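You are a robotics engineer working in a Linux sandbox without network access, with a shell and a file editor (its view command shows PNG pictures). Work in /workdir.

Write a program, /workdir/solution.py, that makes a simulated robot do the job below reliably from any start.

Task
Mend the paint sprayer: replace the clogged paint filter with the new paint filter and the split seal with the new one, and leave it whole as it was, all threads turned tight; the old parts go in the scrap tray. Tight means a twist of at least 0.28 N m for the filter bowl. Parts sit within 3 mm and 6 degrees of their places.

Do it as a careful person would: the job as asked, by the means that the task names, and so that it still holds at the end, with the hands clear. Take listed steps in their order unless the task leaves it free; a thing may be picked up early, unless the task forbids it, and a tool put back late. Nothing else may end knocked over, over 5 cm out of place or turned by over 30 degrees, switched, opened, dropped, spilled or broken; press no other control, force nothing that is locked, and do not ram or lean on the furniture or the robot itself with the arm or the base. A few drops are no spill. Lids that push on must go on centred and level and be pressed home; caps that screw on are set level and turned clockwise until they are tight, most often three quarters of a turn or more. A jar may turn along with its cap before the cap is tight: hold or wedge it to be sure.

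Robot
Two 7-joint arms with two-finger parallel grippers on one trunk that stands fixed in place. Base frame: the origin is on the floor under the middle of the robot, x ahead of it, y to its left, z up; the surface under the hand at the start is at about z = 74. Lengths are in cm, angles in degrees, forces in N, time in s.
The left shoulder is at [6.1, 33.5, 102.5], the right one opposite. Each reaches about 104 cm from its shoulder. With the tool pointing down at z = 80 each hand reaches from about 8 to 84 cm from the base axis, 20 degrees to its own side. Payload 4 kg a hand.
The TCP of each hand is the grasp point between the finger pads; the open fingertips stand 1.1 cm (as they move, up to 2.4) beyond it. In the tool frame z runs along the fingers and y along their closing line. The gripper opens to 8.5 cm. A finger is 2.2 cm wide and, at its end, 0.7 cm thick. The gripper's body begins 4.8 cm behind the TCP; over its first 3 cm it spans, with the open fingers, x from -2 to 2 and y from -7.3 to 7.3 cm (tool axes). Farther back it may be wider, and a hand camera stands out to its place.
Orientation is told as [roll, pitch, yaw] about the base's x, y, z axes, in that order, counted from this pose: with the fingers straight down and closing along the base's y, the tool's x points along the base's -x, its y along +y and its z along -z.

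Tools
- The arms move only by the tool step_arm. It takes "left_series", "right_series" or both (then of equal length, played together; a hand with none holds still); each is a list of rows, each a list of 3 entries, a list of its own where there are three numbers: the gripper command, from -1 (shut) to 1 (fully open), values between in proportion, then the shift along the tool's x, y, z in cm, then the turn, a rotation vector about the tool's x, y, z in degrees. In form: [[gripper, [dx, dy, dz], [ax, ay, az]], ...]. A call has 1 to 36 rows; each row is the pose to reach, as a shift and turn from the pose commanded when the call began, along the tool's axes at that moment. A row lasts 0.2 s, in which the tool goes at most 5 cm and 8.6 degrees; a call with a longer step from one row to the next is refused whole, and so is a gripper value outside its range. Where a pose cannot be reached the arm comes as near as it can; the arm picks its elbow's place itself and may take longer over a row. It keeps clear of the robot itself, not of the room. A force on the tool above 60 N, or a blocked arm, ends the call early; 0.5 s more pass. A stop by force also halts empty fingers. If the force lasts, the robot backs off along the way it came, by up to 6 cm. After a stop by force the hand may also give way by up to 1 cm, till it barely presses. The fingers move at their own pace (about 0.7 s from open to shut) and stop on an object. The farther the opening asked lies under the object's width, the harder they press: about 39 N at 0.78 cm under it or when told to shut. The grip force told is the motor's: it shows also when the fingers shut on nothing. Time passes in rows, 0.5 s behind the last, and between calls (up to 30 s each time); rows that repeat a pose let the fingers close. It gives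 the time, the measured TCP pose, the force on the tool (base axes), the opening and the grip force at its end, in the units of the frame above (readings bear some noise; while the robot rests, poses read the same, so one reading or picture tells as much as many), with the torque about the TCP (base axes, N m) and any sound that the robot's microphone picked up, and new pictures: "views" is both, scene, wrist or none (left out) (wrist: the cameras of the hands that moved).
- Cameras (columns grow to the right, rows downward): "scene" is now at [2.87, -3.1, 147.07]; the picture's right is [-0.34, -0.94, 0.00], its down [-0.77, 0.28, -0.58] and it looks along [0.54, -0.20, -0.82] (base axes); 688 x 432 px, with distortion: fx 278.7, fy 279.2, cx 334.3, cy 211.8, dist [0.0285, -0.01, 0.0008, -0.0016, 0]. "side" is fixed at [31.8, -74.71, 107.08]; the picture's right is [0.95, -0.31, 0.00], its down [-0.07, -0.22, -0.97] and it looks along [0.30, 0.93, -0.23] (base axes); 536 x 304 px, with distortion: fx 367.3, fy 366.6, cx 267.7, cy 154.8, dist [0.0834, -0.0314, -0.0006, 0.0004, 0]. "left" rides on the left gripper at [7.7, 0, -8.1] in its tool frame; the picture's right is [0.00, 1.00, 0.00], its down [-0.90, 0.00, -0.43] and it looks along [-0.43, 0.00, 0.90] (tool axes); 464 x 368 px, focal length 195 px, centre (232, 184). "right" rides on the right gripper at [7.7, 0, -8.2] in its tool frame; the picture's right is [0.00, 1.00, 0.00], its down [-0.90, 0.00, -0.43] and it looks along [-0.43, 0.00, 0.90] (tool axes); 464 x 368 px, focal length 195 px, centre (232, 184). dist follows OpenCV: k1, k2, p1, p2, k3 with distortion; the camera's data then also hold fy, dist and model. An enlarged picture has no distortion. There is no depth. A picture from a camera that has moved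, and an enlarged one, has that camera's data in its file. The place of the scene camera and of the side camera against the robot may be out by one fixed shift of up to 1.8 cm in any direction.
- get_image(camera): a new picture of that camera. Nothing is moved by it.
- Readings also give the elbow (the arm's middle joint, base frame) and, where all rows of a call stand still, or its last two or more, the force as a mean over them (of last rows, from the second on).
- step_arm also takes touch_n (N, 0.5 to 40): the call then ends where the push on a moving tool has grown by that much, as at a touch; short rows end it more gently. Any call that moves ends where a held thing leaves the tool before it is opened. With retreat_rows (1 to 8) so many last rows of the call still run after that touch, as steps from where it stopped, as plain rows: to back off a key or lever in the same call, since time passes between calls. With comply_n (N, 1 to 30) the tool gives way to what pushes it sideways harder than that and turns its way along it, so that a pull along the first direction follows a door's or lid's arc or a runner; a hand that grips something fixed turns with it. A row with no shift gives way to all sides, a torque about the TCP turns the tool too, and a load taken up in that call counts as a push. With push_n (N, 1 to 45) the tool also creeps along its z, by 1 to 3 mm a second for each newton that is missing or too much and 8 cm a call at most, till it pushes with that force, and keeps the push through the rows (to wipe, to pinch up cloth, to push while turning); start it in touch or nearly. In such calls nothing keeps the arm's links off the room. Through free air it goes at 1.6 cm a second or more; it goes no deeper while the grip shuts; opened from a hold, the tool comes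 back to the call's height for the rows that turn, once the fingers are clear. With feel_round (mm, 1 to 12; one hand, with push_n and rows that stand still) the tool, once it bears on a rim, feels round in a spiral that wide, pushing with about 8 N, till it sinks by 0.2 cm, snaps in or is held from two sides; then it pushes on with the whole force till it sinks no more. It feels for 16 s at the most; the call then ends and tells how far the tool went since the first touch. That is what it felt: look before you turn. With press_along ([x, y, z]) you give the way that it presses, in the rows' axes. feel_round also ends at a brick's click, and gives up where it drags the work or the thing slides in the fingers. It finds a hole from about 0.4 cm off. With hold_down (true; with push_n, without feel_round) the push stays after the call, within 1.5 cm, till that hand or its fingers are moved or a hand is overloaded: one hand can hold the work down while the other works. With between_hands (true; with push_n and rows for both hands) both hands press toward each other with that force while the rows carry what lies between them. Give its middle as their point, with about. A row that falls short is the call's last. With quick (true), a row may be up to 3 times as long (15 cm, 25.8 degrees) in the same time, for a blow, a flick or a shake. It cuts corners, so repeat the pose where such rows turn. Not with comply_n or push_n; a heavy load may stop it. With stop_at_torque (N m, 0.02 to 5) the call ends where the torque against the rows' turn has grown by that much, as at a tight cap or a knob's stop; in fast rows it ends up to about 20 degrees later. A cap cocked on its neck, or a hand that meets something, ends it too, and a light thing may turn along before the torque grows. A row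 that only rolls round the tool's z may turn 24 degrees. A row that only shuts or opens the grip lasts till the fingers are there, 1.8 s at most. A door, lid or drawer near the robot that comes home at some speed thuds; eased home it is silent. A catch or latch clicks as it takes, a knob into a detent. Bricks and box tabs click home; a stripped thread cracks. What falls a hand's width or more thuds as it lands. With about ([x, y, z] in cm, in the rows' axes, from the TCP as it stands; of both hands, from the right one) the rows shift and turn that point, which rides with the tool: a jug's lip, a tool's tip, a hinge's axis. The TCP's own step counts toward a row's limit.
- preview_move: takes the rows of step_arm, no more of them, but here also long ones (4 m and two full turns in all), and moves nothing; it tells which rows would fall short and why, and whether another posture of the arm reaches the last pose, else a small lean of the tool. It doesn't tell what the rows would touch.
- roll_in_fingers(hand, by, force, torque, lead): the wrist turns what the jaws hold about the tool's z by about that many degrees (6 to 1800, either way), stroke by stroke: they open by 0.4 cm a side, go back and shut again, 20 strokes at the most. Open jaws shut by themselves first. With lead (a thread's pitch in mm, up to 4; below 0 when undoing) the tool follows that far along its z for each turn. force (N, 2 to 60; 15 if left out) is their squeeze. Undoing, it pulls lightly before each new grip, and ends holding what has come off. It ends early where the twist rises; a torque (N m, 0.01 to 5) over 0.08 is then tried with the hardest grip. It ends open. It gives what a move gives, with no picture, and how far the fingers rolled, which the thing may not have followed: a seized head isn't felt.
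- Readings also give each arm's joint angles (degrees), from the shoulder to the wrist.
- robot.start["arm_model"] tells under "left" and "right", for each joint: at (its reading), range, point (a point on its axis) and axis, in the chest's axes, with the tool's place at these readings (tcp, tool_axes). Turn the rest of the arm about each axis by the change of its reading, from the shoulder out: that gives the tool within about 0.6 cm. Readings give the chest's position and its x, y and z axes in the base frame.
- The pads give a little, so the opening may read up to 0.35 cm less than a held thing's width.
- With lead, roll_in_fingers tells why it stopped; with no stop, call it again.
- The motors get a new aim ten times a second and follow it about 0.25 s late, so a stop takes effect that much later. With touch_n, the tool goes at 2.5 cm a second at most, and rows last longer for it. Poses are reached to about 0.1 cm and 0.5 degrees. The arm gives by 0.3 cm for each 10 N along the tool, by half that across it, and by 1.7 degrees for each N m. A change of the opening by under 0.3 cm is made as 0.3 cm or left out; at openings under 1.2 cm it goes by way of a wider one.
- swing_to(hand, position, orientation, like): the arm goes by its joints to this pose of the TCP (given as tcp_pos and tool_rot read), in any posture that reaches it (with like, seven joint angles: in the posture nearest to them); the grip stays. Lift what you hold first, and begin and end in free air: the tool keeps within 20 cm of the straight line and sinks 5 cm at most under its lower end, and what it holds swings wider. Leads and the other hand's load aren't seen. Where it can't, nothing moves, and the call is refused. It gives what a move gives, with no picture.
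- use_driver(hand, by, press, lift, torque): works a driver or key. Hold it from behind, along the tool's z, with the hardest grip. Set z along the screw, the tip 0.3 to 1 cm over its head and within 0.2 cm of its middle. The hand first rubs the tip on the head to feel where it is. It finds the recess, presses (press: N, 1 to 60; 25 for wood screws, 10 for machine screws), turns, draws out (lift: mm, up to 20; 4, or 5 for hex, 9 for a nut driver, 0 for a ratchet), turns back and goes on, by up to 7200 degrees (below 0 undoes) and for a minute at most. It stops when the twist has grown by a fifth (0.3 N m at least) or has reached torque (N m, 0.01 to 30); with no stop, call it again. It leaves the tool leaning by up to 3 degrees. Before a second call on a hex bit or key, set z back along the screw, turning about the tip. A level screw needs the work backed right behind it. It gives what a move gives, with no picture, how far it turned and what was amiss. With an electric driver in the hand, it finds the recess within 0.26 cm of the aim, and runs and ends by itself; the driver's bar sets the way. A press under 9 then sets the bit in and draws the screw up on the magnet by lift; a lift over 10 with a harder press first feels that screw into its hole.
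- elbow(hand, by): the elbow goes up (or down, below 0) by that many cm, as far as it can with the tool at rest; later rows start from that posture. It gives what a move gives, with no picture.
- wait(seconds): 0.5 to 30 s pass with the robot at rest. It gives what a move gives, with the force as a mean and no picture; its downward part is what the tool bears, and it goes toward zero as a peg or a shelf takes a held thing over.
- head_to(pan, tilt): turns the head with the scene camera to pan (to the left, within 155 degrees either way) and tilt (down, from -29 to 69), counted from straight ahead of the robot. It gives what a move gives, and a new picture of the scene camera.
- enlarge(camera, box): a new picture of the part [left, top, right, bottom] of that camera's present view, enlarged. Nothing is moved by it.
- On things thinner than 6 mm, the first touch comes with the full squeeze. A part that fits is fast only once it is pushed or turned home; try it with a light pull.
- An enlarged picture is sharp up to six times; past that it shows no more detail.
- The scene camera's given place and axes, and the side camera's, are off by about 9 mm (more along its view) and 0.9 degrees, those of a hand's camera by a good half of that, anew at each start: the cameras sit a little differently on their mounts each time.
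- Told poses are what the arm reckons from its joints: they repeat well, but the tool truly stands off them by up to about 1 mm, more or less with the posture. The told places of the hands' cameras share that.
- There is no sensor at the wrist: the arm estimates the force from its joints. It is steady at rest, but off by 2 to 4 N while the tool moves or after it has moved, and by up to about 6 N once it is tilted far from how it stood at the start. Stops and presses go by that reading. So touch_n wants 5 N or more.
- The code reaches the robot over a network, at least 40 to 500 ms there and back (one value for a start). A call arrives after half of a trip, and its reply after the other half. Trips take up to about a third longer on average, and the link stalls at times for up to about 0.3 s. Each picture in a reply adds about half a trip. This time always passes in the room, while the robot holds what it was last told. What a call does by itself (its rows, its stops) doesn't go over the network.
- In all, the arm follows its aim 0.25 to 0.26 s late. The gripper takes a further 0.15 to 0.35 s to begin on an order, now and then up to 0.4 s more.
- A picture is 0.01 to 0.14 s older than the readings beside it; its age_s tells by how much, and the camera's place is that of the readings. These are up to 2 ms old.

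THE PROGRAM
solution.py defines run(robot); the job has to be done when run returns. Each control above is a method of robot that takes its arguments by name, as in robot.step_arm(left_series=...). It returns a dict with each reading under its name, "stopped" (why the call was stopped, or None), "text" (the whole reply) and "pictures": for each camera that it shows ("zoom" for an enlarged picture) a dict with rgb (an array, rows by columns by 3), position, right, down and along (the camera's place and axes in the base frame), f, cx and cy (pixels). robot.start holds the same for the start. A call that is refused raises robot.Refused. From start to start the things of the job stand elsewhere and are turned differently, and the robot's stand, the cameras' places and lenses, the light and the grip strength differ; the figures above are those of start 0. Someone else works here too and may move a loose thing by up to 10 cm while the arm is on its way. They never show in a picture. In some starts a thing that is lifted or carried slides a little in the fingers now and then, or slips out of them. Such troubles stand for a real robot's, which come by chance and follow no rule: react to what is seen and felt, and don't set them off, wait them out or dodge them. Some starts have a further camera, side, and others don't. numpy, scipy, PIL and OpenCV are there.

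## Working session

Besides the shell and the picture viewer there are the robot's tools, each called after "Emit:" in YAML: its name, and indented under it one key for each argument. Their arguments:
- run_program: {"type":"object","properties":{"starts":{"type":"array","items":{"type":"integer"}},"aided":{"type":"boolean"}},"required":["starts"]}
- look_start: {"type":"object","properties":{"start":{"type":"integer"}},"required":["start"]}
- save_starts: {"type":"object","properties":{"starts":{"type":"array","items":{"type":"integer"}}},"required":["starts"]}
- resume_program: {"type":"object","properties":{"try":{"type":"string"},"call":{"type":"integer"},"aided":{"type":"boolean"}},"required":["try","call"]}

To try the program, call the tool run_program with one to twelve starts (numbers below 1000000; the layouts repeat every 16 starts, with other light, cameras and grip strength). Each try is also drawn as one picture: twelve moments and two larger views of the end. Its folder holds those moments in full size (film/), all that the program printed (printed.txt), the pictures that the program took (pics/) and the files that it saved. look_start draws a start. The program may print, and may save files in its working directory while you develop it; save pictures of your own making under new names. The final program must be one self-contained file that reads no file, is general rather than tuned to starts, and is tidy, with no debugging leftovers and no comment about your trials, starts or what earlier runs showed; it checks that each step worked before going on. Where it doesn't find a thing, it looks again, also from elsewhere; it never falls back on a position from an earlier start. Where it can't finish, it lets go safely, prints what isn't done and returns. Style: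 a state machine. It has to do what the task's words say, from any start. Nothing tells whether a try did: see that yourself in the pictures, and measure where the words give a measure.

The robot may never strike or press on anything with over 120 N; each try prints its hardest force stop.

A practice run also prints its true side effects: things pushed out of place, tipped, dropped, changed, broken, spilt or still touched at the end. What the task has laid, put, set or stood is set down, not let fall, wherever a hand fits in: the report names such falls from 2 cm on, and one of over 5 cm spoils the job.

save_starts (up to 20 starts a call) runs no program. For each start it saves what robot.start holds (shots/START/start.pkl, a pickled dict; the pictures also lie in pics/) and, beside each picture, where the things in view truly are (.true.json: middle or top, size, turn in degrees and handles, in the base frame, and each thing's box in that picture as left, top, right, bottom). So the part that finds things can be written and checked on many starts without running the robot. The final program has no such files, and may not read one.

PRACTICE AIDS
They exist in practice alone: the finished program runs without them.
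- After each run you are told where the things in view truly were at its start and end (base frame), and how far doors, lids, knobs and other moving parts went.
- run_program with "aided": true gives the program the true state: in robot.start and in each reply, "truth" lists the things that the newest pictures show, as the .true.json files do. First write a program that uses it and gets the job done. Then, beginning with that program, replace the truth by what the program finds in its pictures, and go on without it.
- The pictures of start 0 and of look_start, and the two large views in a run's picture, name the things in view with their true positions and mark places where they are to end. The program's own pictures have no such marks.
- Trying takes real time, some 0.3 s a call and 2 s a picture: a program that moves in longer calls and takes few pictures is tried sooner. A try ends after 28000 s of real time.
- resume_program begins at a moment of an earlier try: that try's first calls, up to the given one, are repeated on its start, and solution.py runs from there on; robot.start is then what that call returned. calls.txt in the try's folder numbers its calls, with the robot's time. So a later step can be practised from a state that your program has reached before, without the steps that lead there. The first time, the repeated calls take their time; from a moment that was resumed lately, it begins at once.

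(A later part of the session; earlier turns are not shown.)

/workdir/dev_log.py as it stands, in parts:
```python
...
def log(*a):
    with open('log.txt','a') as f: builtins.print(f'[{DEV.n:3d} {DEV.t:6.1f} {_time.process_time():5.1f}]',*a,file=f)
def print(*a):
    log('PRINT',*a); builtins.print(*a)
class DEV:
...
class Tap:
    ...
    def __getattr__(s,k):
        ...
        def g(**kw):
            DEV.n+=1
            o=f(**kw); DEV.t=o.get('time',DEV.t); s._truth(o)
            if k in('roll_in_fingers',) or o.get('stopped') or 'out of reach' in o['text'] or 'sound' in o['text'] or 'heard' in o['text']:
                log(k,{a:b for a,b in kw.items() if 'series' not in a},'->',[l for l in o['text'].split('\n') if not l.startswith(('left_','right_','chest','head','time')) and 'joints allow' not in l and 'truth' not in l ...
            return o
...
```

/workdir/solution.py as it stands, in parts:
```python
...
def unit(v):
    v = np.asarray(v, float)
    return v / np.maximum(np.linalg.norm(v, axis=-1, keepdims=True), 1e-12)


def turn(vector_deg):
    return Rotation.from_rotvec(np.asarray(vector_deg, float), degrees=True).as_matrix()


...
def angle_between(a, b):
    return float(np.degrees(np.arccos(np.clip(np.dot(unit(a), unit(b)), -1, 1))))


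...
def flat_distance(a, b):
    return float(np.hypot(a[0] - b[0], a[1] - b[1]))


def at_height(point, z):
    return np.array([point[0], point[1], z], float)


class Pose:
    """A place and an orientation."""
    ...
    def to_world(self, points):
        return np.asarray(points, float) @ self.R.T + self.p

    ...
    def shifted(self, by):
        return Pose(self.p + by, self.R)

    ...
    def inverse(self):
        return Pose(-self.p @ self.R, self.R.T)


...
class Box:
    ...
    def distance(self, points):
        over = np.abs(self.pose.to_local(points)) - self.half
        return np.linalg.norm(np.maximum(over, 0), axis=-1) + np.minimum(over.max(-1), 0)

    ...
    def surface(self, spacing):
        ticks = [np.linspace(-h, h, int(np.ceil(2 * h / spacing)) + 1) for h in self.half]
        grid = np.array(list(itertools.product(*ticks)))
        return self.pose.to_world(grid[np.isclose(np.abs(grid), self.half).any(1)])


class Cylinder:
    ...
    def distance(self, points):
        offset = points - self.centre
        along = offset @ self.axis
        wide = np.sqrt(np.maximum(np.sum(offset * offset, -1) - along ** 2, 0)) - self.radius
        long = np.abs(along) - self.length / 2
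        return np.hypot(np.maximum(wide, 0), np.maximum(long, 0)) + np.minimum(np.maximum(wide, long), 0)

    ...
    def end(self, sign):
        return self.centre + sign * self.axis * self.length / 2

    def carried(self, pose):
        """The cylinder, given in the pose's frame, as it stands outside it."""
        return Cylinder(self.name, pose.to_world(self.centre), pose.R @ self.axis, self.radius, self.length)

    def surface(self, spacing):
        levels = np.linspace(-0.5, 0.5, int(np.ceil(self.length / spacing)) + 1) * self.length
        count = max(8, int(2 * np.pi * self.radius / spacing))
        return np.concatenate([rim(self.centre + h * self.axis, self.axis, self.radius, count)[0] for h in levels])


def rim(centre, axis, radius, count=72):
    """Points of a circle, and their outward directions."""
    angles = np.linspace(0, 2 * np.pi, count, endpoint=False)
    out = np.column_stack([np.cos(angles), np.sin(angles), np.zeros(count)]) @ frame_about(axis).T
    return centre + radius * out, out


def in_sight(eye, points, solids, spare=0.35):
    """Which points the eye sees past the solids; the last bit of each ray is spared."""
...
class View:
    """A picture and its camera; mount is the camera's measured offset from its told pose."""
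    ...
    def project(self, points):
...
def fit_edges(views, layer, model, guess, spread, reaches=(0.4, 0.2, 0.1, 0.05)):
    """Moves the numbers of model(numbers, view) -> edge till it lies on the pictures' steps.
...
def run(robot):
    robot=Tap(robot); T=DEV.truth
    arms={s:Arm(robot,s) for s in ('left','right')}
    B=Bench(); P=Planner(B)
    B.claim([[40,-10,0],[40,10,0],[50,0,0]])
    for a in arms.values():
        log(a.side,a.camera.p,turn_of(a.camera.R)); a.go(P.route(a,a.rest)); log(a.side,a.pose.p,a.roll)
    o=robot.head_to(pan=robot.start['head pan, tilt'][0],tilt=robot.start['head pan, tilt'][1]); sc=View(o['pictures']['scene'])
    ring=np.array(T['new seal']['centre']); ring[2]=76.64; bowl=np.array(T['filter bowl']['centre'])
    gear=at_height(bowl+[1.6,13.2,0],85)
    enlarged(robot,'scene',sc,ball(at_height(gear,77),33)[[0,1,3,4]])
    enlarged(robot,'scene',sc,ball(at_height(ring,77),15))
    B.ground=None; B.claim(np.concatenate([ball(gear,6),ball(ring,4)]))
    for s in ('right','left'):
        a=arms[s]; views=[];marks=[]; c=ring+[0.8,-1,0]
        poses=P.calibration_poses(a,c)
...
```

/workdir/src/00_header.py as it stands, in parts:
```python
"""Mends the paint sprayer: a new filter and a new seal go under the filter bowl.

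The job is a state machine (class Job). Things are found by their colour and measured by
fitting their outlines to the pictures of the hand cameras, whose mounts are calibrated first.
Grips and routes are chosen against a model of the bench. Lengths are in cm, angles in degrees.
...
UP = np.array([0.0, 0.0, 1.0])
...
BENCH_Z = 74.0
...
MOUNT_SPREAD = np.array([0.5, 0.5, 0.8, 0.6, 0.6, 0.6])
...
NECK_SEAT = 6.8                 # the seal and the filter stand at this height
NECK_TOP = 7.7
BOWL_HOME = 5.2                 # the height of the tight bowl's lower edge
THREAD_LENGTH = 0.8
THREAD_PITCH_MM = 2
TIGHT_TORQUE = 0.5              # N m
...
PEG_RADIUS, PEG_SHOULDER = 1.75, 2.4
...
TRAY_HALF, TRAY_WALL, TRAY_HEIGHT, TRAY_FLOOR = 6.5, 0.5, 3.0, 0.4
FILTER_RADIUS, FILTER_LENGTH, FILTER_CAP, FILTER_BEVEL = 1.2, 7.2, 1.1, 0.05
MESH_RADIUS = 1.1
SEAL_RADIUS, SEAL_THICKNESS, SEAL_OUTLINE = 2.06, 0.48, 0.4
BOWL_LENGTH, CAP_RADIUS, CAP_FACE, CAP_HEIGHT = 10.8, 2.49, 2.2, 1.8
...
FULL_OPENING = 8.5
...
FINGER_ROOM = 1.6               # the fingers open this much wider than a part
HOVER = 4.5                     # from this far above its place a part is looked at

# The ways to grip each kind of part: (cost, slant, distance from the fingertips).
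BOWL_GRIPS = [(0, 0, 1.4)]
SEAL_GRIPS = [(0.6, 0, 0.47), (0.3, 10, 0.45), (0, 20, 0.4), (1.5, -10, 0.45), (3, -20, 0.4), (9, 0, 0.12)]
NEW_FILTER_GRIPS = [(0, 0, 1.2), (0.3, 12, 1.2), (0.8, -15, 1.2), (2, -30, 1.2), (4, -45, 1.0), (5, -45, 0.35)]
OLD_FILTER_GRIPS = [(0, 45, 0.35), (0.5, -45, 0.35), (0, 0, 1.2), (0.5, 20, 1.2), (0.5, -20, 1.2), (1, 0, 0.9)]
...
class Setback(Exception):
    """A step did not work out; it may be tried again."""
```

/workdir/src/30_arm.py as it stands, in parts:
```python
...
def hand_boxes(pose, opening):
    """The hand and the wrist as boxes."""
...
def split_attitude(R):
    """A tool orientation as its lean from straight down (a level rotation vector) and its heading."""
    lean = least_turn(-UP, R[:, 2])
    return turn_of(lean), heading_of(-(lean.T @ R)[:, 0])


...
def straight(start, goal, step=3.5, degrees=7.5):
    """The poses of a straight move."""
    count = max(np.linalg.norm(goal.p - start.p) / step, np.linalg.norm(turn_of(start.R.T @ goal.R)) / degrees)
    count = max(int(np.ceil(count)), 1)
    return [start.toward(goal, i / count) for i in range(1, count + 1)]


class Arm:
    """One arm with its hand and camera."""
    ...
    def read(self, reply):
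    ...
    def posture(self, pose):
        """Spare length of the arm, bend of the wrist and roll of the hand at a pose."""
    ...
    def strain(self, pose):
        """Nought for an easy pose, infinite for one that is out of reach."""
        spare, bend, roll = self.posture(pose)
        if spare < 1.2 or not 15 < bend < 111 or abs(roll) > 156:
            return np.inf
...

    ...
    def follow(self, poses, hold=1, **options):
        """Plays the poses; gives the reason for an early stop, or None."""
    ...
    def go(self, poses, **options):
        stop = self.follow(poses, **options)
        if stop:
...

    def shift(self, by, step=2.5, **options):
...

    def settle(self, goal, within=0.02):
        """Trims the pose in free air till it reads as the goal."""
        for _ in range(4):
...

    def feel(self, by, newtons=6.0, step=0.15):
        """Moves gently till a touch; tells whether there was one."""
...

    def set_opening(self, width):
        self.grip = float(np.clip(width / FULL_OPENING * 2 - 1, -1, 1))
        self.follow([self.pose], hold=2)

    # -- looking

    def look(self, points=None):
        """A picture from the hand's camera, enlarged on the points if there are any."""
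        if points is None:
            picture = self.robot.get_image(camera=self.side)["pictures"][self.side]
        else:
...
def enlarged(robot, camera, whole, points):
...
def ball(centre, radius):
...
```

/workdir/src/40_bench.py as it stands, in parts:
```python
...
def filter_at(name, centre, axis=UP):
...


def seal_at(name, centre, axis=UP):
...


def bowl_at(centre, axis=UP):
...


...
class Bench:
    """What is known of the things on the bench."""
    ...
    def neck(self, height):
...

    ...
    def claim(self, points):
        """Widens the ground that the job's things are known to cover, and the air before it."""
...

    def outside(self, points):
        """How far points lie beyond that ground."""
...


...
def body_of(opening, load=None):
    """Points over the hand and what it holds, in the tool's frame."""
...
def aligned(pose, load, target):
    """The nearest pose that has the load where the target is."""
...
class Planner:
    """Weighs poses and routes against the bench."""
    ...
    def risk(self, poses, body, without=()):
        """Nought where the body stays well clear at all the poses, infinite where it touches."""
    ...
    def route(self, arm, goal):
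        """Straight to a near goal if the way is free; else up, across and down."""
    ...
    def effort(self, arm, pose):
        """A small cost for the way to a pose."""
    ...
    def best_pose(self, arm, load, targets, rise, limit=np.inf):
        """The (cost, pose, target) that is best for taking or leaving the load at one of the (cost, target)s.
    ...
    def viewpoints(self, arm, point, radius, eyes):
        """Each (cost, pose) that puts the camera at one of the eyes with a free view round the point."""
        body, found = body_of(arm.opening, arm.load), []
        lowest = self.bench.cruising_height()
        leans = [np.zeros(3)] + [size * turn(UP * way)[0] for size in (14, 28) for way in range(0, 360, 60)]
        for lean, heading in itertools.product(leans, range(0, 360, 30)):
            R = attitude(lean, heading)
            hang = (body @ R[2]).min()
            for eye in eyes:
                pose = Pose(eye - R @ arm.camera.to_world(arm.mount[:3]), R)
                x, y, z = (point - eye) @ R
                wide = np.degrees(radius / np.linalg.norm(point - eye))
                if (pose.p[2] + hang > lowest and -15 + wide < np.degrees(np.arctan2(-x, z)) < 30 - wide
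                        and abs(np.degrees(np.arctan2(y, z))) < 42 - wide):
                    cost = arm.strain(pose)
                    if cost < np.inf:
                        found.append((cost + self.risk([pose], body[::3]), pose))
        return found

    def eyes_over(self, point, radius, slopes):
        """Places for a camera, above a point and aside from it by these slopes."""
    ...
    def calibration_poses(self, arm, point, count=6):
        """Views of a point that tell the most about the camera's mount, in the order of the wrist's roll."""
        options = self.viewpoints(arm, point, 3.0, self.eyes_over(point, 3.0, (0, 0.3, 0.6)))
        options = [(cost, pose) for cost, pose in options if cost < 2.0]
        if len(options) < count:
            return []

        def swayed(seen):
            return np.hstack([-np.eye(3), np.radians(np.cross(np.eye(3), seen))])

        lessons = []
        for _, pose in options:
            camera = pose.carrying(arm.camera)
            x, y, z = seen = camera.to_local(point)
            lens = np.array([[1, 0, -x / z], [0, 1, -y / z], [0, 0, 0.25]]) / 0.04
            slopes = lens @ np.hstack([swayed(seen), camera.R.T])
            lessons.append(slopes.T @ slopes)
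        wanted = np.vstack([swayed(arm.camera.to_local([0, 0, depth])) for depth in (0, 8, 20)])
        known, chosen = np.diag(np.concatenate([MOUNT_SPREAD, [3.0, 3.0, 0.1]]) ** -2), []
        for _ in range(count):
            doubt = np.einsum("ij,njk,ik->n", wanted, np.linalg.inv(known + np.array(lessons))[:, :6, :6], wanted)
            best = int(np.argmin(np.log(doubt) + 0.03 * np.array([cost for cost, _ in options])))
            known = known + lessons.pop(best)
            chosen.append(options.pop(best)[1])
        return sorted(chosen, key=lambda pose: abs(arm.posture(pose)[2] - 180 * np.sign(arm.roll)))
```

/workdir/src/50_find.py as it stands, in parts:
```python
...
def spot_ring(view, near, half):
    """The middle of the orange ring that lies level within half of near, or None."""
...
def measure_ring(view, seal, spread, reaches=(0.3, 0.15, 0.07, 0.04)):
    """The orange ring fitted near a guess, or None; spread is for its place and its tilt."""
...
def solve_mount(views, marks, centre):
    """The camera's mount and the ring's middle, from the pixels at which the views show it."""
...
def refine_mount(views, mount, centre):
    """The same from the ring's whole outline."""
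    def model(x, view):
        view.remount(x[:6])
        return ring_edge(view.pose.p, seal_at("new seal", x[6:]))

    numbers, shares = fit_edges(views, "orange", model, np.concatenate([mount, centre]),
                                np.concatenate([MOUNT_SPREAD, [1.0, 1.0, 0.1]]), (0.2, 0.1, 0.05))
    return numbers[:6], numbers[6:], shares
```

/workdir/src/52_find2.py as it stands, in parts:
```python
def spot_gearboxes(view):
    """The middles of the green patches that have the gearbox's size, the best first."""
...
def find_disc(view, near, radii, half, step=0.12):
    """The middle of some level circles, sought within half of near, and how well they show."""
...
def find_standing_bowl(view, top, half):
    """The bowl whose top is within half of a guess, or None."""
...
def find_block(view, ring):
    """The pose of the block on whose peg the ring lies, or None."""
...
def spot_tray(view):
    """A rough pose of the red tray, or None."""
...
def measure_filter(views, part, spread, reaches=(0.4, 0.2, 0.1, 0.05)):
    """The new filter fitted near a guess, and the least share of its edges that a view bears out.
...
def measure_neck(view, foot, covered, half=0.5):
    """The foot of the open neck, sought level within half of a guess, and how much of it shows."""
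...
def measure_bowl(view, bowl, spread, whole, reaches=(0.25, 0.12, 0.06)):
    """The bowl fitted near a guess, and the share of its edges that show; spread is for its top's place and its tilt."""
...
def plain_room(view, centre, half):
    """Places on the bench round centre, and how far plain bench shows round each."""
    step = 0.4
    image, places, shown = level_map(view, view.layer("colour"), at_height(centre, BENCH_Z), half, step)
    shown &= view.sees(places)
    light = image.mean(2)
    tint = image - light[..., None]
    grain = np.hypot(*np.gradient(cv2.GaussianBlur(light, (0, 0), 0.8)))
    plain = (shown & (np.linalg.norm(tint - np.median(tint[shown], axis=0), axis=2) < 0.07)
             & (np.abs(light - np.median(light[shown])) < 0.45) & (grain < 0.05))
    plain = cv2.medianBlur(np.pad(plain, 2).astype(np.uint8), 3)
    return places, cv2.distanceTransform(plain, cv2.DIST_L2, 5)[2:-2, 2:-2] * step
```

View /tmp/m.png

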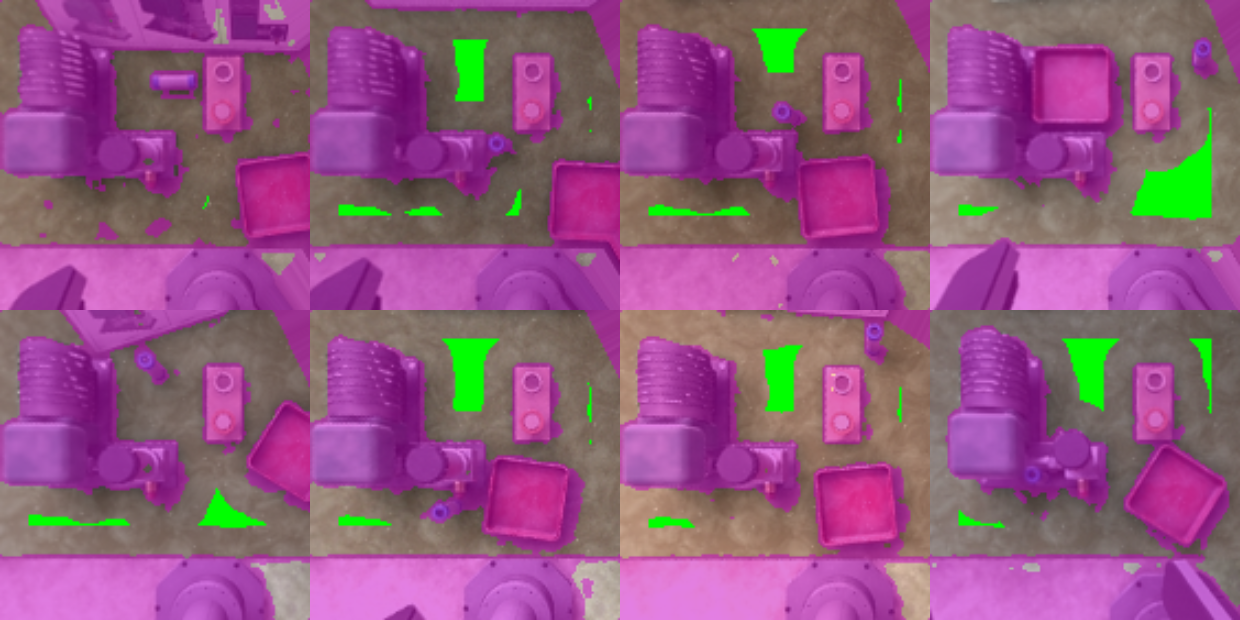

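```bash
cd /workdir && sed -i 's/axis=2) < 0.07)/axis=2) < 0.1)/' src/52_find2.py && cat > src/60_work.py <<'E'
# ---------------------------------------------------------------- handwork

class Worker:
    """Looking, taking and setting down, with whichever arm suits."""

    def __init__(self, robot):
        self.robot = robot
        self.bench = Bench()
        self.planner = Planner(self.bench)
        self.arms = [Arm(robot, "right"), Arm(robot, "left")]
        self.bench.claim([arm.pose.p for arm in self.arms])

    def park(self, arm):
        if np.linalg.norm(arm.pose.p - arm.rest.p) > 1.5:
            arm.go(self.planner.route(arm, arm.rest))

    def travel(self, arm, goal):
        for other in self.arms:
            if other is not arm:
                self.park(other)
        arm.go(self.planner.route(arm, goal))
        arm.check_hold()

    # -- looking

    def views(self, point, radius, count=3, whole=False, without=(), slope=0.0):
        """Pictures of the space round a point, each from another side."""
        arms = [arm for arm in self.arms if arm.load is not None] or self.arms
        eyes = self.planner.eyes_over(point, radius, (0, 0.3, 0.55))
        marks = rim(point, UP, 0.4 * radius, 6)[0]
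        solids = [solid for solid in self.bench.solids(without) if solid.top() > point[2] + 1]
        costs = [4 * np.mean(~in_sight(eye, marks, solids, 1.5))
                 + 2 * abs(flat_distance(eye, point) / (eye - point)[2] - slope) for eye in eyes]
        options = [(cost, arm, pose, k) for arm in arms
                   for cost, pose, k in self.planner.viewpoints(arm, point, radius, eyes)]
        for _ in range(count if options else 0):
            _, arm, pose, k = min(options, key=lambda o: o[0] + costs[o[3]] + self.planner.effort(o[1], o[2]))
            costs = [cost + 0.15 * max(35 - angle_between(eye - point, eyes[k] - point), 0)
                     for cost, eye in zip(costs, eyes)]
            self.travel(arm, pose)
            yield arm.look(None if whole else ball(point, radius))

    def find_near(self, finder, point, radius, count=3, **options):
        """What the finder makes of the first view of a place in which it finds anything."""
        for view in self.views(point, radius, count, **options):
            found = finder(view)
            if found is not None:
                return found
        return None

    def search(self, finder, without=()):
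        """Looks over the whole bench, from several places, till the finder finds its thing."""
        for x, y in ((6, -6), (-8, -4), (14, -14), (-4, 16), (14, 4), (-4, -22)):
            point = self.bench.sprayer.to_world([x, y, 2.0])
            found = self.find_near(finder, point, 15.0, 1, whole=True, without=without)
            if found is not None:
                return found
        return None

    def free_places(self, shun):
        """(cost, place) for clear spots of the bench, away from the places to shun."""
        centre = self.bench.sprayer.to_world([-4.0, 6.0, 0.0])
        for view in self.views(centre, 15.0, whole=True):
            places, room = plain_room(view, centre, 26.0)
            places, room = places[::3, ::3].reshape(-1, 3), room[::3, ::3].ravel()
            for solid in self.bench.solids(["bench"]):
                room = np.minimum(room, np.min([solid.distance(places + UP * h) for h in (0.5, 5.0)], axis=0))
            near = np.min([np.linalg.norm((places - point)[:, :2], axis=1) for point in shun], axis=0)
            cost = (np.maximum(6.0 - room, 0) + 0.3 * np.maximum(17.0 - near, 0)
                    + 0.05 * np.linalg.norm(places - self.bench.sprayer.p, axis=1)
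                    + 0.5 * np.maximum(self.bench.outside(places), 0))
            best = [i for i in np.argsort(cost) if room[i] > 4.2][:12:2]
            if best:
                return [(cost[i] - cost[best[0]], places[i]) for i in best]
        raise Setback("no clear spot shows on the bench")

    # -- taking and leaving

    def reach_for(self, part, grips, targets, measure, rises=(HOVER, HOVER), room=FINGER_ROOM):
        """Brings an open hand round the part; gives the arm, and the part in its frame."""
        ends = [part]
        if abs(part.axis[2]) < 0.5:
            ends.append(Cylinder(part.name, part.centre, -part.axis, part.radius, part.length))
        plan = self.planner.best_grip(self.arms, ends, grips, targets, rises)
        if plan is None:
            raise Setback(f"no hand fits round the {part.name}")
        arm, load, pose, part = plan
        arm.set_opening(2 * part.radius + room)
        self.travel(arm, pose.shifted(UP * HOVER))
        view = arm.look(np.concatenate([ball(part.end(end), part.radius + 1.2) for end in (1, -1)]))
        seen = measure(view, part)
        if seen is None or flat_distance(seen.centre, part.centre) > 0.8:
            raise Setback(f"the {part.name} is not where it was")
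        self.bench.parts[part.name] = seen
        pose = aligned(pose, load, seen)
        arm.settle(pose.shifted(UP * HOVER), 0.05)
        if arm.feel(-UP * HOVER, 9.0, 0.5):
            raise Setback(f"the fingers met something on their way to the {part.name}")
        arm.settle(pose, 0.05)
        return arm, load

    def take(self, part, grips, targets, measure, rise=HOVER):
        """Picks the part up in a grip that suits one of the targets; gives the arm."""
        arm, load = self.reach_for(part, grips, targets, measure, (rise, HOVER))
        arm.set_opening(2 * part.radius - 0.9)
        arm.load = load
        arm.check_hold()
        self.lift(arm, rise)
        return arm

    def lift(self, arm, rise):
        name = arm.load.name
        if arm.feel(UP * 1.5, 15.0, 0.3):
            arm.load = None
            raise Setback(f"the {name} does not come free")
        del self.bench.parts[name]
        arm.shift(UP * (rise - 1.5), 1.5)
        arm.check_hold()

    def hover_over(self, arm, targets, rise=HOVER):
        """Carries the load to above the best of the targets; gives the pose that has it there, and the target."""
        _, pose, target = self.planner.best_pose(arm, arm.load, targets, rise)
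        if pose is None:
            raise Setback(f"the hand cannot bring the {arm.load.name} to its place")
        self.travel(arm, pose.shifted(UP * rise))
        return pose, target

    def lower(self, arm, pose, beyond=0.4):
        """Goes straight down to the pose, gently, till a touch; gives how far above the pose that was."""
        gap = arm.pose.p[2] - pose.p[2]
        if gap < 1.6 or not arm.feel(-UP * (gap - 1.3), 7.0, 0.45):
            arm.settle(pose.shifted(UP * 1.3))
            arm.feel(-UP * (1.3 + beyond), 6.0, 0.12)
        arm.check_hold()
        return arm.pose.p[2] - pose.p[2]

    def release(self, arm):
        part, arm.load = arm.load.carried(arm.pose), None
        self.bench.parts[part.name] = part
        arm.set_opening(2 * part.radius + FINGER_ROOM)
        arm.shift(UP * HOVER, 1.0)

    def set_down(self, arm, pose):
        if self.lower(arm, pose, 1.0) > 1.0:
            raise Setback(f"the {arm.load.name} met something before it was down")
        self.release(arm)

    def fit(self, arm, target_at, sight, rise, tolerance):
        """Lowers the load on to the neck till it is at its depth.

        sight(arm) measures the load and gives the neck's foot; target_at(foot) is the load's place."""
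        pose, _ = self.hover_over(arm, [(0, target_at(self.bench.sprayer.p))], rise)
        for along, across in FIT_NUDGES:
            self.stand_aside(arm, pose.shifted(UP * rise))
            foot = sight(arm)
            way = unit(at_height(arm.pose.R[:, 0], 0))
            pose = aligned(pose, arm.load, target_at(foot + tolerance * (along * way + across * np.cross(UP, way))))
            arm.settle(pose.shifted(UP * rise), 0.05)
            gap = self.lower(arm, pose)
            log('fit gap',round(gap,2),'foot',foot,'nudge',along,across)
            if gap < 0.4:
                return
            arm.shift(UP * (pose.p[2] + rise - arm.pose.p[2]), 1.0)
        raise Setback(f"the {arm.load.name} does not go home")

    def stand_aside(self, arm, hover):
        """Steps back from above the neck till the load no longer hides it from the camera."""
        away = unit(at_height(self.bench.sprayer.p - arm.eye(hover), 0))
        marks = rim(self.bench.neck(NECK_TOP), UP, 1.5, 12)[0]
        body = body_of(arm.opening, arm.load)

        def cost(pose):
            hidden = ~in_sight(arm.eye(pose), marks, hand_boxes(pose, arm.opening) + [arm.load.carried(pose)])
            return (10 * hidden.mean() + arm.strain(pose) + 0.3 * self.planner.risk([pose], body)
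                    + 0.1 * np.linalg.norm(pose.p - hover.p))

        pose = min((hover.shifted(away * back + UP * up) for back in range(5) for up in (0, 1.5)), key=cost)
        arm.go(straight(arm.pose, pose, 1.5))
        arm.check_hold()


E
cat > src/70_job.py <<'E'
# ---------------------------------------------------------------- the job

class Job(Worker):
    """The state machine. Each state is a method that checks its own result and names the next state."""

    def __init__(self, robot):
        super().__init__(robot)
        self.gearbox = self.ring = self.rough_tray = None
        self.turned = 0.0

    def run(self):
        state, setbacks = "survey", []
        while state != "done":
            log('STATE',state)
            try:
                state = getattr(self, state)()
            except (Setback, self.robot.Refused) as setback:
                print(f"{state}: {setback}")
                return
        for arm in self.arms:
            self.park(arm)

    # -- getting to know the bench

    def survey(self):
        """Finds the sprayer and the new seal roughly, with the head's camera."""
        for arm in self.arms:
            self.park(arm)
        for pan, tilt in (self.robot.start["head pan, tilt"], (0, 52), (25, 50), (-25, 50), (50, 50), (-50, 50)):
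            scene = View(self.robot.head_to(pan=pan, tilt=tilt)["pictures"]["scene"])
            for gearbox, _ in spot_gearboxes(scene)[:3]:
                level = at_height(gearbox, BENCH_Z + PEG_SHOULDER + SEAL_THICKNESS)
                close = View(enlarged(self.robot, "scene", scene, rim(level, UP, 33.0, 8)[0]))
                ring = spot_ring(close, level, 33.0)
                if ring is not None and np.hypot(*ring[:2]) < 100:
                    self.gearbox, self.ring = gearbox, ring - UP * SEAL_THICKNESS / 2
                    self.rough_tray = spot_tray(scene)
                    self.bench.ground = None
                    self.bench.claim(np.concatenate([ball(gearbox, 5.0), ball(ring, 3.0)]))
                    return "calibrate"
        raise Setback("the sprayer and the new seal do not show")

    def calibrate(self):
        """Measures how each hand's camera sits on its mount, from views of the new seal."""
        for arm in self.arms[::-1]:
            views, marks, centre = [], [], self.ring
            for pose in self.planner.calibration_poses(arm, centre):
                self.travel(arm, pose)
                view = arm.look(ball(centre, 5.0 if views else 8.0))
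                top = spot_ring(view, centre + UP * SEAL_THICKNESS / 2, 3.0 if views else 6.0)
                seal = None if top is None else measure_ring(view, seal_at("new seal", at_height(top, centre[2])), [1] * 5)
                if seal is not None:
                    views.append(view)
                    marks.append(view.project(seal.centre))
                    arm.mount, centre, worst = solve_mount(views, marks, self.ring)
            if len(views) < 4 or worst > 0.2:
                arm.mount = np.zeros(6)
                raise Setback(f"the views of the {arm.side} camera do not agree")
            arm.mount, centre = refine_mount(views, arm.mount, centre)
            log('mount',arm.side,arm.mount,centre,len(views),round(worst,3))
            self.ring = at_height(centre, self.ring[2])
        return "chart"

    def chart(self):
        """Measures where everything stands."""
        bench = self.bench
        bench.block = self.find_near(lambda view: find_block(view, self.ring), self.ring, 11.0)
        between = at_height(self.gearbox + 6.0 * unit(self.ring - self.gearbox), BENCH_Z + 12.0)
        bench.sprayer = self.find_near(find_sprayer, between, 13.0, 4)
        if bench.sprayer is None or bench.block is None:
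            bench.sprayer = None
            raise Setback("the sprayer or the seal's block does not show")
        for part in (self.bowl_on(bench.sprayer.p, 0.0), self.filter_in(bench.sprayer.p, "old filter"),
                     self.seal_on(bench.sprayer.p, "old seal"), seal_at("new seal", self.ring)):
            bench.parts[part.name] = part
        bench.ground = None
        bench.claim(np.concatenate([solid.surface(20.0) for solid in bench.solids(["bench"])]))
        self.locate_tray(self.rough_tray)
        self.locate_filter()
        return "take_off_bowl"

    def locate_tray(self, guess):
        tray = None if guess is None else self.find_near(find_tray, guess.p + UP * 2, 12.0, 2, without=["tray"])
        if tray is None:
            guess = self.search(spot_tray, ["tray"])
            tray = None if guess is None else self.find_near(find_tray, guess.p + UP * 2, 12.0, without=["tray"])
        if tray is None:
            raise Setback("the scrap tray does not show")
        self.bench.tray = tray
        self.bench.claim(Box("tray", tray, (-TRAY_HALF, -TRAY_HALF, 0), (TRAY_HALF, TRAY_HALF, 1)).surface(20.0))

    def locate_filter(self):
        guess = self.search(find_filter, ["new filter"])
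        part = None if guess is None else self.find_near(find_filter, guess.centre, 6.0, without=["new filter"], slope=0.45)
        if part is None:
            raise Setback("the new filter does not show")
        self.bench.parts[part.name] = part
        self.bench.claim(ball(part.centre, 2.0))

    # -- where the parts belong

    @staticmethod
    def bowl_on(foot, undone=THREAD_LENGTH):
        return bowl_at(foot + UP * (BOWL_HOME + undone + BOWL_LENGTH / 2))

    @staticmethod
    def filter_in(foot, name="new filter"):
        return filter_at(name, foot + UP * (NECK_SEAT + FILTER_LENGTH / 2))

    @staticmethod
    def seal_on(foot, name="new seal"):
        return seal_at(name, foot + UP * (NECK_SEAT + SEAL_THICKNESS / 2))

    def tray_places(self, name):
        """(cost, target) for an old part in the tray: the filter lies along a wall if a hand can lay it so."""
        tray, places = self.bench.tray, []
        for side in range(0, 360, 90):
            frame = Pose(tray.p + UP * TRAY_FLOOR, tray.R @ turn(UP * side))
            if name == "old filter":
                places += [(0, filter_at(name, frame.to_world([-0.8, y, FILTER_RADIUS]), -frame.R[:, 0])) for y in (-2.2, 2.2)]
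                places.append((25, filter_at(name, frame.to_world([2.0, 2.0, FILTER_LENGTH / 2]))))
            else:
                places += [(0, seal_at(name, frame.to_world([2.4, y, SEAL_THICKNESS / 2]))) for y in (0.0, 2.0)]
        others = [part for part in self.bench.parts.values() if part.name != name]
        gaps = [min(other.distance(target.surface(1.0)).min() for other in others) for _, target in places]
        return [(cost + 2 * max(2.0 - gap, 0), target) for (cost, target), gap in zip(places, gaps) if gap > 0.4]

    # -- the steps

    def take_off_bowl(self):
        bench = self.bench
        shun = [bench.sprayer.p, bench.tray.p, bench.parts["new seal"].centre, bench.parts["new filter"].centre]
        targets = [(cost, bowl_at(place + UP * BOWL_LENGTH / 2)) for cost, place in self.free_places(shun)]
        arm, load = self.reach_for(bench.parts["bowl"], BOWL_GRIPS, targets, self.see_bowl, (BOWL_RISE, HOVER), 2.4)
        for _ in range(4):
            reply = arm.read(self.robot.roll_in_fingers(hand=arm.side, by=-1800, force=30, lead=-THREAD_PITCH_MM))
            if "come off" in (reply["stopped"] or ""):
                break
        else:
            raise Setback("the bowl does not come off its thread")
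        arm.grip, arm.load = -1.0, load
        self.lift(arm, BOWL_RISE)
        self.sight_bowl(arm)
        self.set_down(arm, self.hover_over(arm, targets)[0])
        return "scrap_filter"

    def scrap_filter(self):
        self.scrap("old filter", OLD_FILTER_GRIPS, self.see_old_filter)
        return "scrap_seal"

    def scrap_seal(self):
        self.scrap("old seal", SEAL_GRIPS, self.see_old_seal)
        return "fit_seal"

    def scrap(self, name, grips, measure):
        arm = self.take(self.bench.parts[name], grips, self.tray_places(name), measure)
        pose, _ = self.hover_over(arm, self.tray_places(name))
        arm.look()
        self.set_down(arm, pose)
        arm.look(ball(self.bench.tray.p, 8))

    def fit_seal(self):
        target = self.seal_on(self.bench.sprayer.p)
        arm = self.take(self.bench.parts["new seal"], SEAL_GRIPS, [(0, target)], self.see_new_seal)
        self.fit(arm, self.seal_on, self.sight_seal, HOVER, 0.09)
        self.release(arm)
        seal = measure_ring(arm.look(ball(target.centre, 3.5)), target, [0.3, 0.3, 0.5, 10, 10])
        log('seal set',None if seal is None else (seal.centre-target.centre,angle_between(seal.axis,UP)))
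        self.bench.parts["new seal"] = target
        return "fit_filter"

    def fit_filter(self):
        target = self.filter_in(self.bench.sprayer.p)
        arm = self.take(self.bench.parts["new filter"], NEW_FILTER_GRIPS, [(0, target)], self.see_new_filter)
        self.fit(arm, self.filter_in, self.sight_filter, HOVER, 0.16)
        self.release(arm)
        part, share = measure_filter([arm.look(ball(target.centre, 5.5))], target, [0.3, 0.3, 0.5, 5, 5])
        log('filter set',part.centre-target.centre,angle_between(part.axis,UP),share)
        self.bench.parts["new filter"] = target
        return "put_on_bowl"

    def put_on_bowl(self):
        target = self.bowl_on(self.bench.sprayer.p)
        arm, load = self.reach_for(self.bench.parts["bowl"], BOWL_GRIPS, [(0, target)], self.see_bowl, (HOVER, BOWL_RISE), 2.4)
        arm.set_opening(0)
        arm.load = load
        self.lift(arm, HOVER)
        self.fit(arm, self.bowl_on, self.sight_bowl, BOWL_RISE, 0.2)
        arm.load = None
        for _ in range(5):
            reply = arm.read(self.robot.roll_in_fingers(hand=arm.side, by=1800, force=30, lead=THREAD_PITCH_MM,
                                                        torque=TIGHT_TORQUE))
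            if "twist" in (reply["stopped"] or "") and reply["fingers rolled"] < 15:
                break
        self.bench.parts["bowl"] = self.bowl_on(self.bench.sprayer.p, 0.0)
        arm.set_opening(FULL_OPENING)
        arm.shift(UP * HOVER, 1.0)
        self.see_bowl(arm.look(ball(self.bench.parts["bowl"].end(1), 4.0)), self.bench.parts["bowl"])
        return "done"

    # -- a last look before a grip

    @staticmethod
    def see_bowl(view, bowl):
        seen = find_standing_bowl(view, bowl.end(1), 0.7)
        return None if seen is None else bowl_at(at_height(seen.centre, bowl.centre[2]))

    @staticmethod
    def see_old_filter(view, part):
        top, score = find_disc(view, part.end(1), (FILTER_RADIUS, FILTER_BORE), 0.6, 0.06)
        log('old filter',top,score)
        return filter_at(part.name, top - UP * FILTER_LENGTH / 2)

    def see_old_seal(self, view, part):
        foot, share = measure_neck(view, self.bench.sprayer.p, True)
        log('old seal',foot,share)
        return self.seal_on(foot, part.name) if share > 0.4 else None

    @staticmethod
    def see_new_seal(view, part):
        seen = measure_ring(view, part, [0.5, 0.5, 0.05, 0.5, 0.5], (0.6, 0.3, 0.15, 0.07, 0.04))
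        return None if seen is None else seal_at(part.name, seen.centre)

    @staticmethod
    def see_new_filter(view, part):
        tilt = 0.3 if part.axis[2] > 0.5 else 4.0
        seen, share = measure_filter([view], part, [0.5, 0.5, 0.3, tilt, tilt])
        log('new filter',seen.centre,seen.axis,share)
        return seen if share > 0.4 else None

    # -- the load and the neck in one picture

    def sight(self, arm):
        load = arm.load.carried(arm.pose)
        points = [ball(load.end(end), load.radius + 0.7) for end in (1, -1)] + [ball(self.bench.neck(NECK_SEAT), 2.8)]
        view = arm.look(np.concatenate(points))
        return view, arm.load.carried(view.tool)

    def neck_past(self, arm, view, load, covered):
        arm.load = load.carried(view.tool.inverse())
        view.blockers.append(load)
        foot, share = measure_neck(view, self.bench.sprayer.p, covered)
        log('sight',arm.load.centre,arm.load.axis,'neck',foot,round(share,2))
        return foot if share > 0.4 else self.bench.sprayer.p

    def sight_seal(self, arm):
        view, seal = self.sight(arm)
        seal = measure_ring(view, seal, [0.4, 0.4, 0.3, 10, 10], (0.6, 0.3, 0.15, 0.07, 0.04))
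        if seal is None:
            raise Setback("the new seal does not show in the fingers")
        return self.neck_past(arm, view, seal, False)

    def sight_filter(self, arm):
        view, part = self.sight(arm)
        part, share = measure_filter([view], part, [0.3, 0.3, 0.2, 5, 5], (0.6, 0.3, 0.15, 0.07, 0.04))
        log('share',share)
        if share < 0.4:
            raise Setback("the new filter does not show in the fingers")
        return self.neck_past(arm, view, part, True)

    def sight_bowl(self, arm):
        view, bowl = self.sight(arm)
        seen, share = measure_bowl(view, bowl, [0.3, 0.3, 0.3, 0.1, 0.1], False)
        arm.load = seen.carried(view.tool.inverse())
        view.blockers += [seen, self.filter_in(self.bench.sprayer.p)]
        seal = measure_ring(view, self.seal_on(self.bench.sprayer.p), [0.3, 0.3, 0.02, 0.1, 0.1])
        log('sight bowl',arm.load.centre,arm.load.axis,share,None if seal is None else seal.centre)
        return self.bench.sprayer.p if seal is None else at_height(seal.centre, BENCH_Z)


def run(robot):
    Job(robot).run()
E
python - <<'E'
p='/workdir/src/00_header.py'; s=open(p).read()
s=s.replace('''
# The ways to grip''','''BOWL_RISE = 9.5                 # lifted by this much, the bowl is clear of the filter
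FIT_NUDGES = ((0, 0), (0, 0), (1, 0), (-1, 0), (0, 1), (0, -1), (2, 0), (-2, 0), (1, 1), (-1, -1), (1, -1), (-1, 1))

# The ways to grip''').replace("MESH_RADIUS = 1.1","MESH_RADIUS, FILTER_BORE = 1.1, 0.67")
open(p,'w').write(s)
p='/workdir/src/40_bench.py'; s=open(p).read()
s=s.replace('"""Each (cost, pose) that puts','"""Each (cost, pose, eye\'s number) that puts').replace("            for eye in eyes:\n                pose = Pose(eye","            for k, eye in enumerate(eyes):\n                pose = Pose(eye").replace("body[::3]), pose))","body[::3]), pose, k))")
s=s.replace("for cost, pose in options if cost < 2.0]","for cost, pose, _ in options if cost < 2.0]")
open(p,'w').write(s)
p='/workdir/src/50_find.py'; s=open(p).read()
s=s.replace('''    numbers, shares = fit_edges(views, "orange", model, np.concatenate([mount, centre]),
                                np.concatenate([MOUNT_SPREAD, [1.0, 1.0, 0.1]]), (0.2, 0.1, 0.05))
    return numbers[:6], numbers[6:], shares''','''    numbers, _ = fit_edges(views, "orange", model, np.concatenate([mount, centre]),
                           np.concatenate([MOUNT_SPREAD, [1.0, 1.0, 0.1]]), (0.2, 0.1, 0.05))
    return numbers[:6], numbers[6:]''')
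open(p,'w').write(s)
p='/workdir/src/30_arm.py'; s=open(p).read()
s=s.replace('''        self.follow([self.pose], hold=2)
''','''        self.follow([self.pose], hold=2)

    def check_hold(self):
        """Makes sure that the load is still between the fingers."""
        if self.load is not None and not -0.6 < self.opening - 2 * self.load.radius < 0.4:
            name, self.load = self.load.name, None
            raise Setback(f"the {name} is not in the fingers")
''')
open(p,'w').write(s)
E
cat > dev_job.py <<'E'
def _tr(n):
    k={'bowl':'filter bowl','new filter':'new paint filter','old filter':'clogged paint filter','old seal':'split seal'}.get(n,n); t=DEV.truth.get(k)
    return None if t is None else (t['centre'],t['tilt'])
_bg=Planner.best_grip
def best_grip(self,arms,parts,*a):
    r=_bg(self,arms,parts,*a)
    if r: log('GRIP',parts[0].name,r[0].side,'slant',round(np.degrees(np.arcsin(r[1].axis[0]))),'at',r[2].p,'lean',np.round(split_attitude(r[2].R)[0][:2]),'hd',round(split_attitude(r[2].R)[1]),'posture',np.round(r[0].posture(r[2]),1),'risk',round(self.risk([r[2]],body_of(2*r[1].radius+FINGER_ROOM),[r[1].name]),1),'part',r[3].centre,'truth',_tr(parts[0].name))
    return r
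Planner.best_grip=best_grip
_ho=Worker.hover_over
def hover_over(self,arm,*a):
    r=_ho(self,arm,*a); log('HOVER',arm.load.name,r[1].centre,r[1].axis,'lean',np.round(split_attitude(r[0].R)[0][:2]),'hd',round(split_attitude(r[0].R)[1]),'posture',np.round(arm.posture(r[0]),1),'risk',round(self.planner.risk([r[0]],body_of(2*arm.load.radius+FINGER_ROOM)),1),'open',arm.opening); return r
Worker.hover_over=hover_over
_lo=Worker.lower
def lower(self,arm,*a):
    r=_lo(self,arm,*a); log('LOWER gap',round(r,2),'F',arm.force,'open',arm.opening); return r
Worker.lower=lower
def run(robot):
    try: Job(Tap(robot)).run()
    except Exception: log(traceback.format_exc()); raise
E
sed -i "s/            if k in('roll_in_fingers',) or o.get('stopped') or/            if k in('roll_in_fingers',) or (o.get('stopped') and 'as much as was asked' not in o['stopped']) or/" dev_log.py
cat > build.sh <<'E'
#!/bin/bash
cd /workdir; cat src/*.py dev_log.py dev_job.py "$@" > solution.py; python -m pyflakes solution.py 2>/dev/null | head; python -c "import ast;ast.parse(open('solution.py').read())"; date
E
chmod +x build.sh; ./build.sh; python -c "
import pickle;r=pickle.load(open('/workdir/runs/013_start0/rec.pkl','rb'));print(r[0].keys())"; grep -n "fingers" runs/013_start0/log.txt | head -2; grep -n "extra\|fingers" exp.py | head
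```

```text
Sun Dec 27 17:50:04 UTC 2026
dict_keys(['name', 'pic', 'p', 'rot', 'w', 'q'])
20:657.8 left [58.93, 5.01, 89.99] [0.4, 0.6, 59.9] F [-1.2, 0.6, 1.8] T [-0.28, -0.08, 0.0] open 7.36 0.1 q7 81.4  fingers rolled: 720.0 strokes: 5
22:723.9 left [58.96, 4.97, 89.65] [1.0, 0.5, 60.3] F [-0.4, 1.3, 2.0] T [-0.25, 0.0, 0.09] open 7.36 0.1 q7 80.9  fingers rolled: 720.0 strokes: 6
```

Emit:
run_program:
  starts: [1,2,4,7]
  aided: true

```text
start 1: the program ran to its end; ended at 854 s after 299 calls; force stops 0; side effects: none; picture: runs/018_start1/film.png
truly, at the start (base frame, cm): new seal middle [66.5, -7.5, 76.6], turned 180.0 degrees; new paint filter middle [65.7, 1.5, 77.6], turned -12.0 degrees; filter bowl middle [59.0, 5.0, 84.6], turned -90.0 degrees; scrap tray top [51.6, -6.8, 74.4], turned -175.0 degrees; scrap tray middle [51.6, -6.8, 75.5], turned -175.0 degrees; countertop sample middle [55.0, 39.5, 74.9], turned 3.0 degrees
truly, at the end (base frame, cm): new seal middle [59.0, 5.0, 81.0], turned -150.0 degrees; new paint filter middle [59.0, 4.9, 84.4], turned 16.0 degrees; filter bowl middle [59.0, 5.0, 84.6], turned 88.0 degrees; clogged paint filter middle [53.4, -4.8, 78.0], turned -105.0 degrees; split seal middle [49.0, -7.2, 74.6], turned 165.0 degrees; scrap tray top [51.6, -6.8, 74.4], turned -175.0 degrees; tub of joint compound middle [52.0, -57.0, 93.5], turned -76.0 degrees; countertop sample middle [55.0, 39.5, 74.9], turned 3.0 degrees; brown mailer right front ear middle [49.8, 57.7, 74.1], turned to -0.0 degrees (shut 90.0, open 0.0); cup of water middle [51.0, -77.0, 93.5], turned -86.0 degrees
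truly, parts that move: brown mailer right front ear turns from 90 (shut) to 0 (open) degrees: -0 at the start, -0 to -0 on the way, -0 at the end; brown mailer right inner wall turns from 90 (shut) to 0 (open) degrees: 0 at the start, 0 to 0 on the way, 0 at the end; brown mailer right wall top turns from 90 (shut) to 0 (open) degrees: 0 at the start, 0 to 0 on the way, 0 at the end; brown mailer right outer wall turns from 90 (shut) to 0 (open) degrees: 0 at the start, 0 to 0 on the way, 0 at the end; brown mailer right back ear turns from 90 (shut) to 0 (open) degrees: 0 at the start, 0 to 0 on the way, 0 at the end

start 2: the program ran to its end; ended at 641 s after 199 calls; force stops 0; side effects: none; picture: runs/018_start2/film.png
truly, at the start (base frame, cm): new seal middle [66.5, -2.5, 76.6], turned 180.0 degrees; new paint filter middle [75.7, -11.0, 77.6], turned -57.0 degrees; filter bowl middle [59.0, 10.0, 84.6], turned -90.0 degrees; scrap tray top [71.1, 11.4, 74.4], turned 90.0 degrees
truly, at the end (base frame, cm): new seal middle [59.0, 10.0, 81.0], turned 175.0 degrees; new paint filter middle [59.0, 10.0, 84.4], turned -30.0 degrees; filter bowl middle [59.0, 10.0, 84.6], turned 45.0 degrees; clogged paint filter middle [68.8, 9.4, 78.0], turned -105.0 degrees; split seal middle [73.4, 11.4, 74.6], turned -105.0 degrees; scrap tray top [71.1, 11.4, 74.4], turned 90.0 degrees; tub of joint compound middle [52.0, -52.0, 93.5], turned -76.0 degrees; cup of water middle [51.0, -72.0, 93.5], turned -86.0 degrees; countertop sample middle [55.0, 44.5, 74.9], turned 3.0 degrees

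start 4: the program ran to its end; ended at 373 s after 58 calls; force stops 0; side effects: none; picture: runs/018_start4/film.png
truly, at the start (base frame, cm): new seal middle [66.5, -7.5, 76.6], turned 180.0 degrees; new paint filter middle [72.0, 1.2, 75.2], turned 1.0 degrees; filter bowl middle [59.0, 5.0, 84.6], turned -90.0 degrees; scrap tray top [52.1, -17.2, 74.4], turned -82.0 degrees; scrap tray middle [52.1, -17.2, 75.5], turned -82.0 degrees; tub of joint compound middle [52.0, -57.0, 93.5], turned -76.0 degrees
truly, at the end (base frame, cm): new seal middle [66.5, -7.5, 76.6], turned 180.0 degrees; new paint filter middle [72.0, 1.2, 75.2], turned 1.0 degrees; filter bowl middle [59.0, 5.0, 85.4], turned -61.0 degrees; scrap tray top [52.1, -17.2, 74.4], turned -82.0 degrees; scrap tray middle [52.1, -17.2, 75.5], turned -82.0 degrees; leaflet middle [88.0, -0.5, 87.3], turned -91.0 degrees; tub of joint compound middle [52.0, -57.0, 93.5], turned -76.0 degrees; countertop sample middle [55.0, 39.5, 74.9], turned 3.0 degrees; door sample middle [70.0, 39.5, 74.9], turned -4.0 degrees
truly, parts that move: brown mailer right front ear turns from 90 (shut) to 0 (open) degrees: -0 at the start, -0 to -0 on the way, -0 at the end; brown mailer right inner wall turns from 90 (shut) to 0 (open) degrees: 0 at the start, 0 to 0 on the way, 0 at the end; brown mailer right wall top turns from 90 (shut) to 0 (open) degrees: 0 at the start, 0 to 0 on the way, 0 at the end
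take_off_bowl: the bowl does not come off its thread

start 7: the program ran to its end; ended at 325 s after 54 calls; force stops 0; side effects: none; picture: runs/018_start7/film.png
truly, at the start (base frame, cm): new seal middle [66.5, 12.5, 76.6], turned 180.0 degrees; new paint filter middle [56.6, 32.3, 78.4], turned -32.0 degrees; filter bowl middle [59.0, 25.0, 84.6], turned -90.0 degrees; scrap tray top [53.7, 9.0, 74.4], turned -122.0 degrees; scrap tray middle [53.7, 9.0, 75.5], turned -122.0 degrees; tub of joint compound middle [52.0, -37.0, 93.5], turned -76.0 degrees; countertop sample middle [55.0, 59.5, 74.9], turned 3.0 degrees
truly, at the end (base frame, cm): new seal middle [66.5, 12.5, 76.6], turned 180.0 degrees; new paint filter middle [56.6, 32.3, 78.4], turned -32.0 degrees; filter bowl middle [59.0, 25.0, 85.4], turned 43.0 degrees; scrap tray top [53.7, 9.0, 74.4], turned -122.0 degrees; scrap tray middle [53.7, 9.0, 75.5], turned -122.0 degrees; tub of joint compound middle [52.0, -37.0, 93.5], turned -76.0 degrees; cup of water middle [51.0, -57.0, 93.5], turned -86.0 degrees; countertop sample middle [55.0, 59.5, 74.9], turned 3.0 degrees; door sample middle [70.0, 59.5, 74.9], turned -4.0 degrees; leaflet middle [99.4, 19.3, 87.3], turned -84.0 degrees
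take_off_bowl: the bowl does not come off its thread
```

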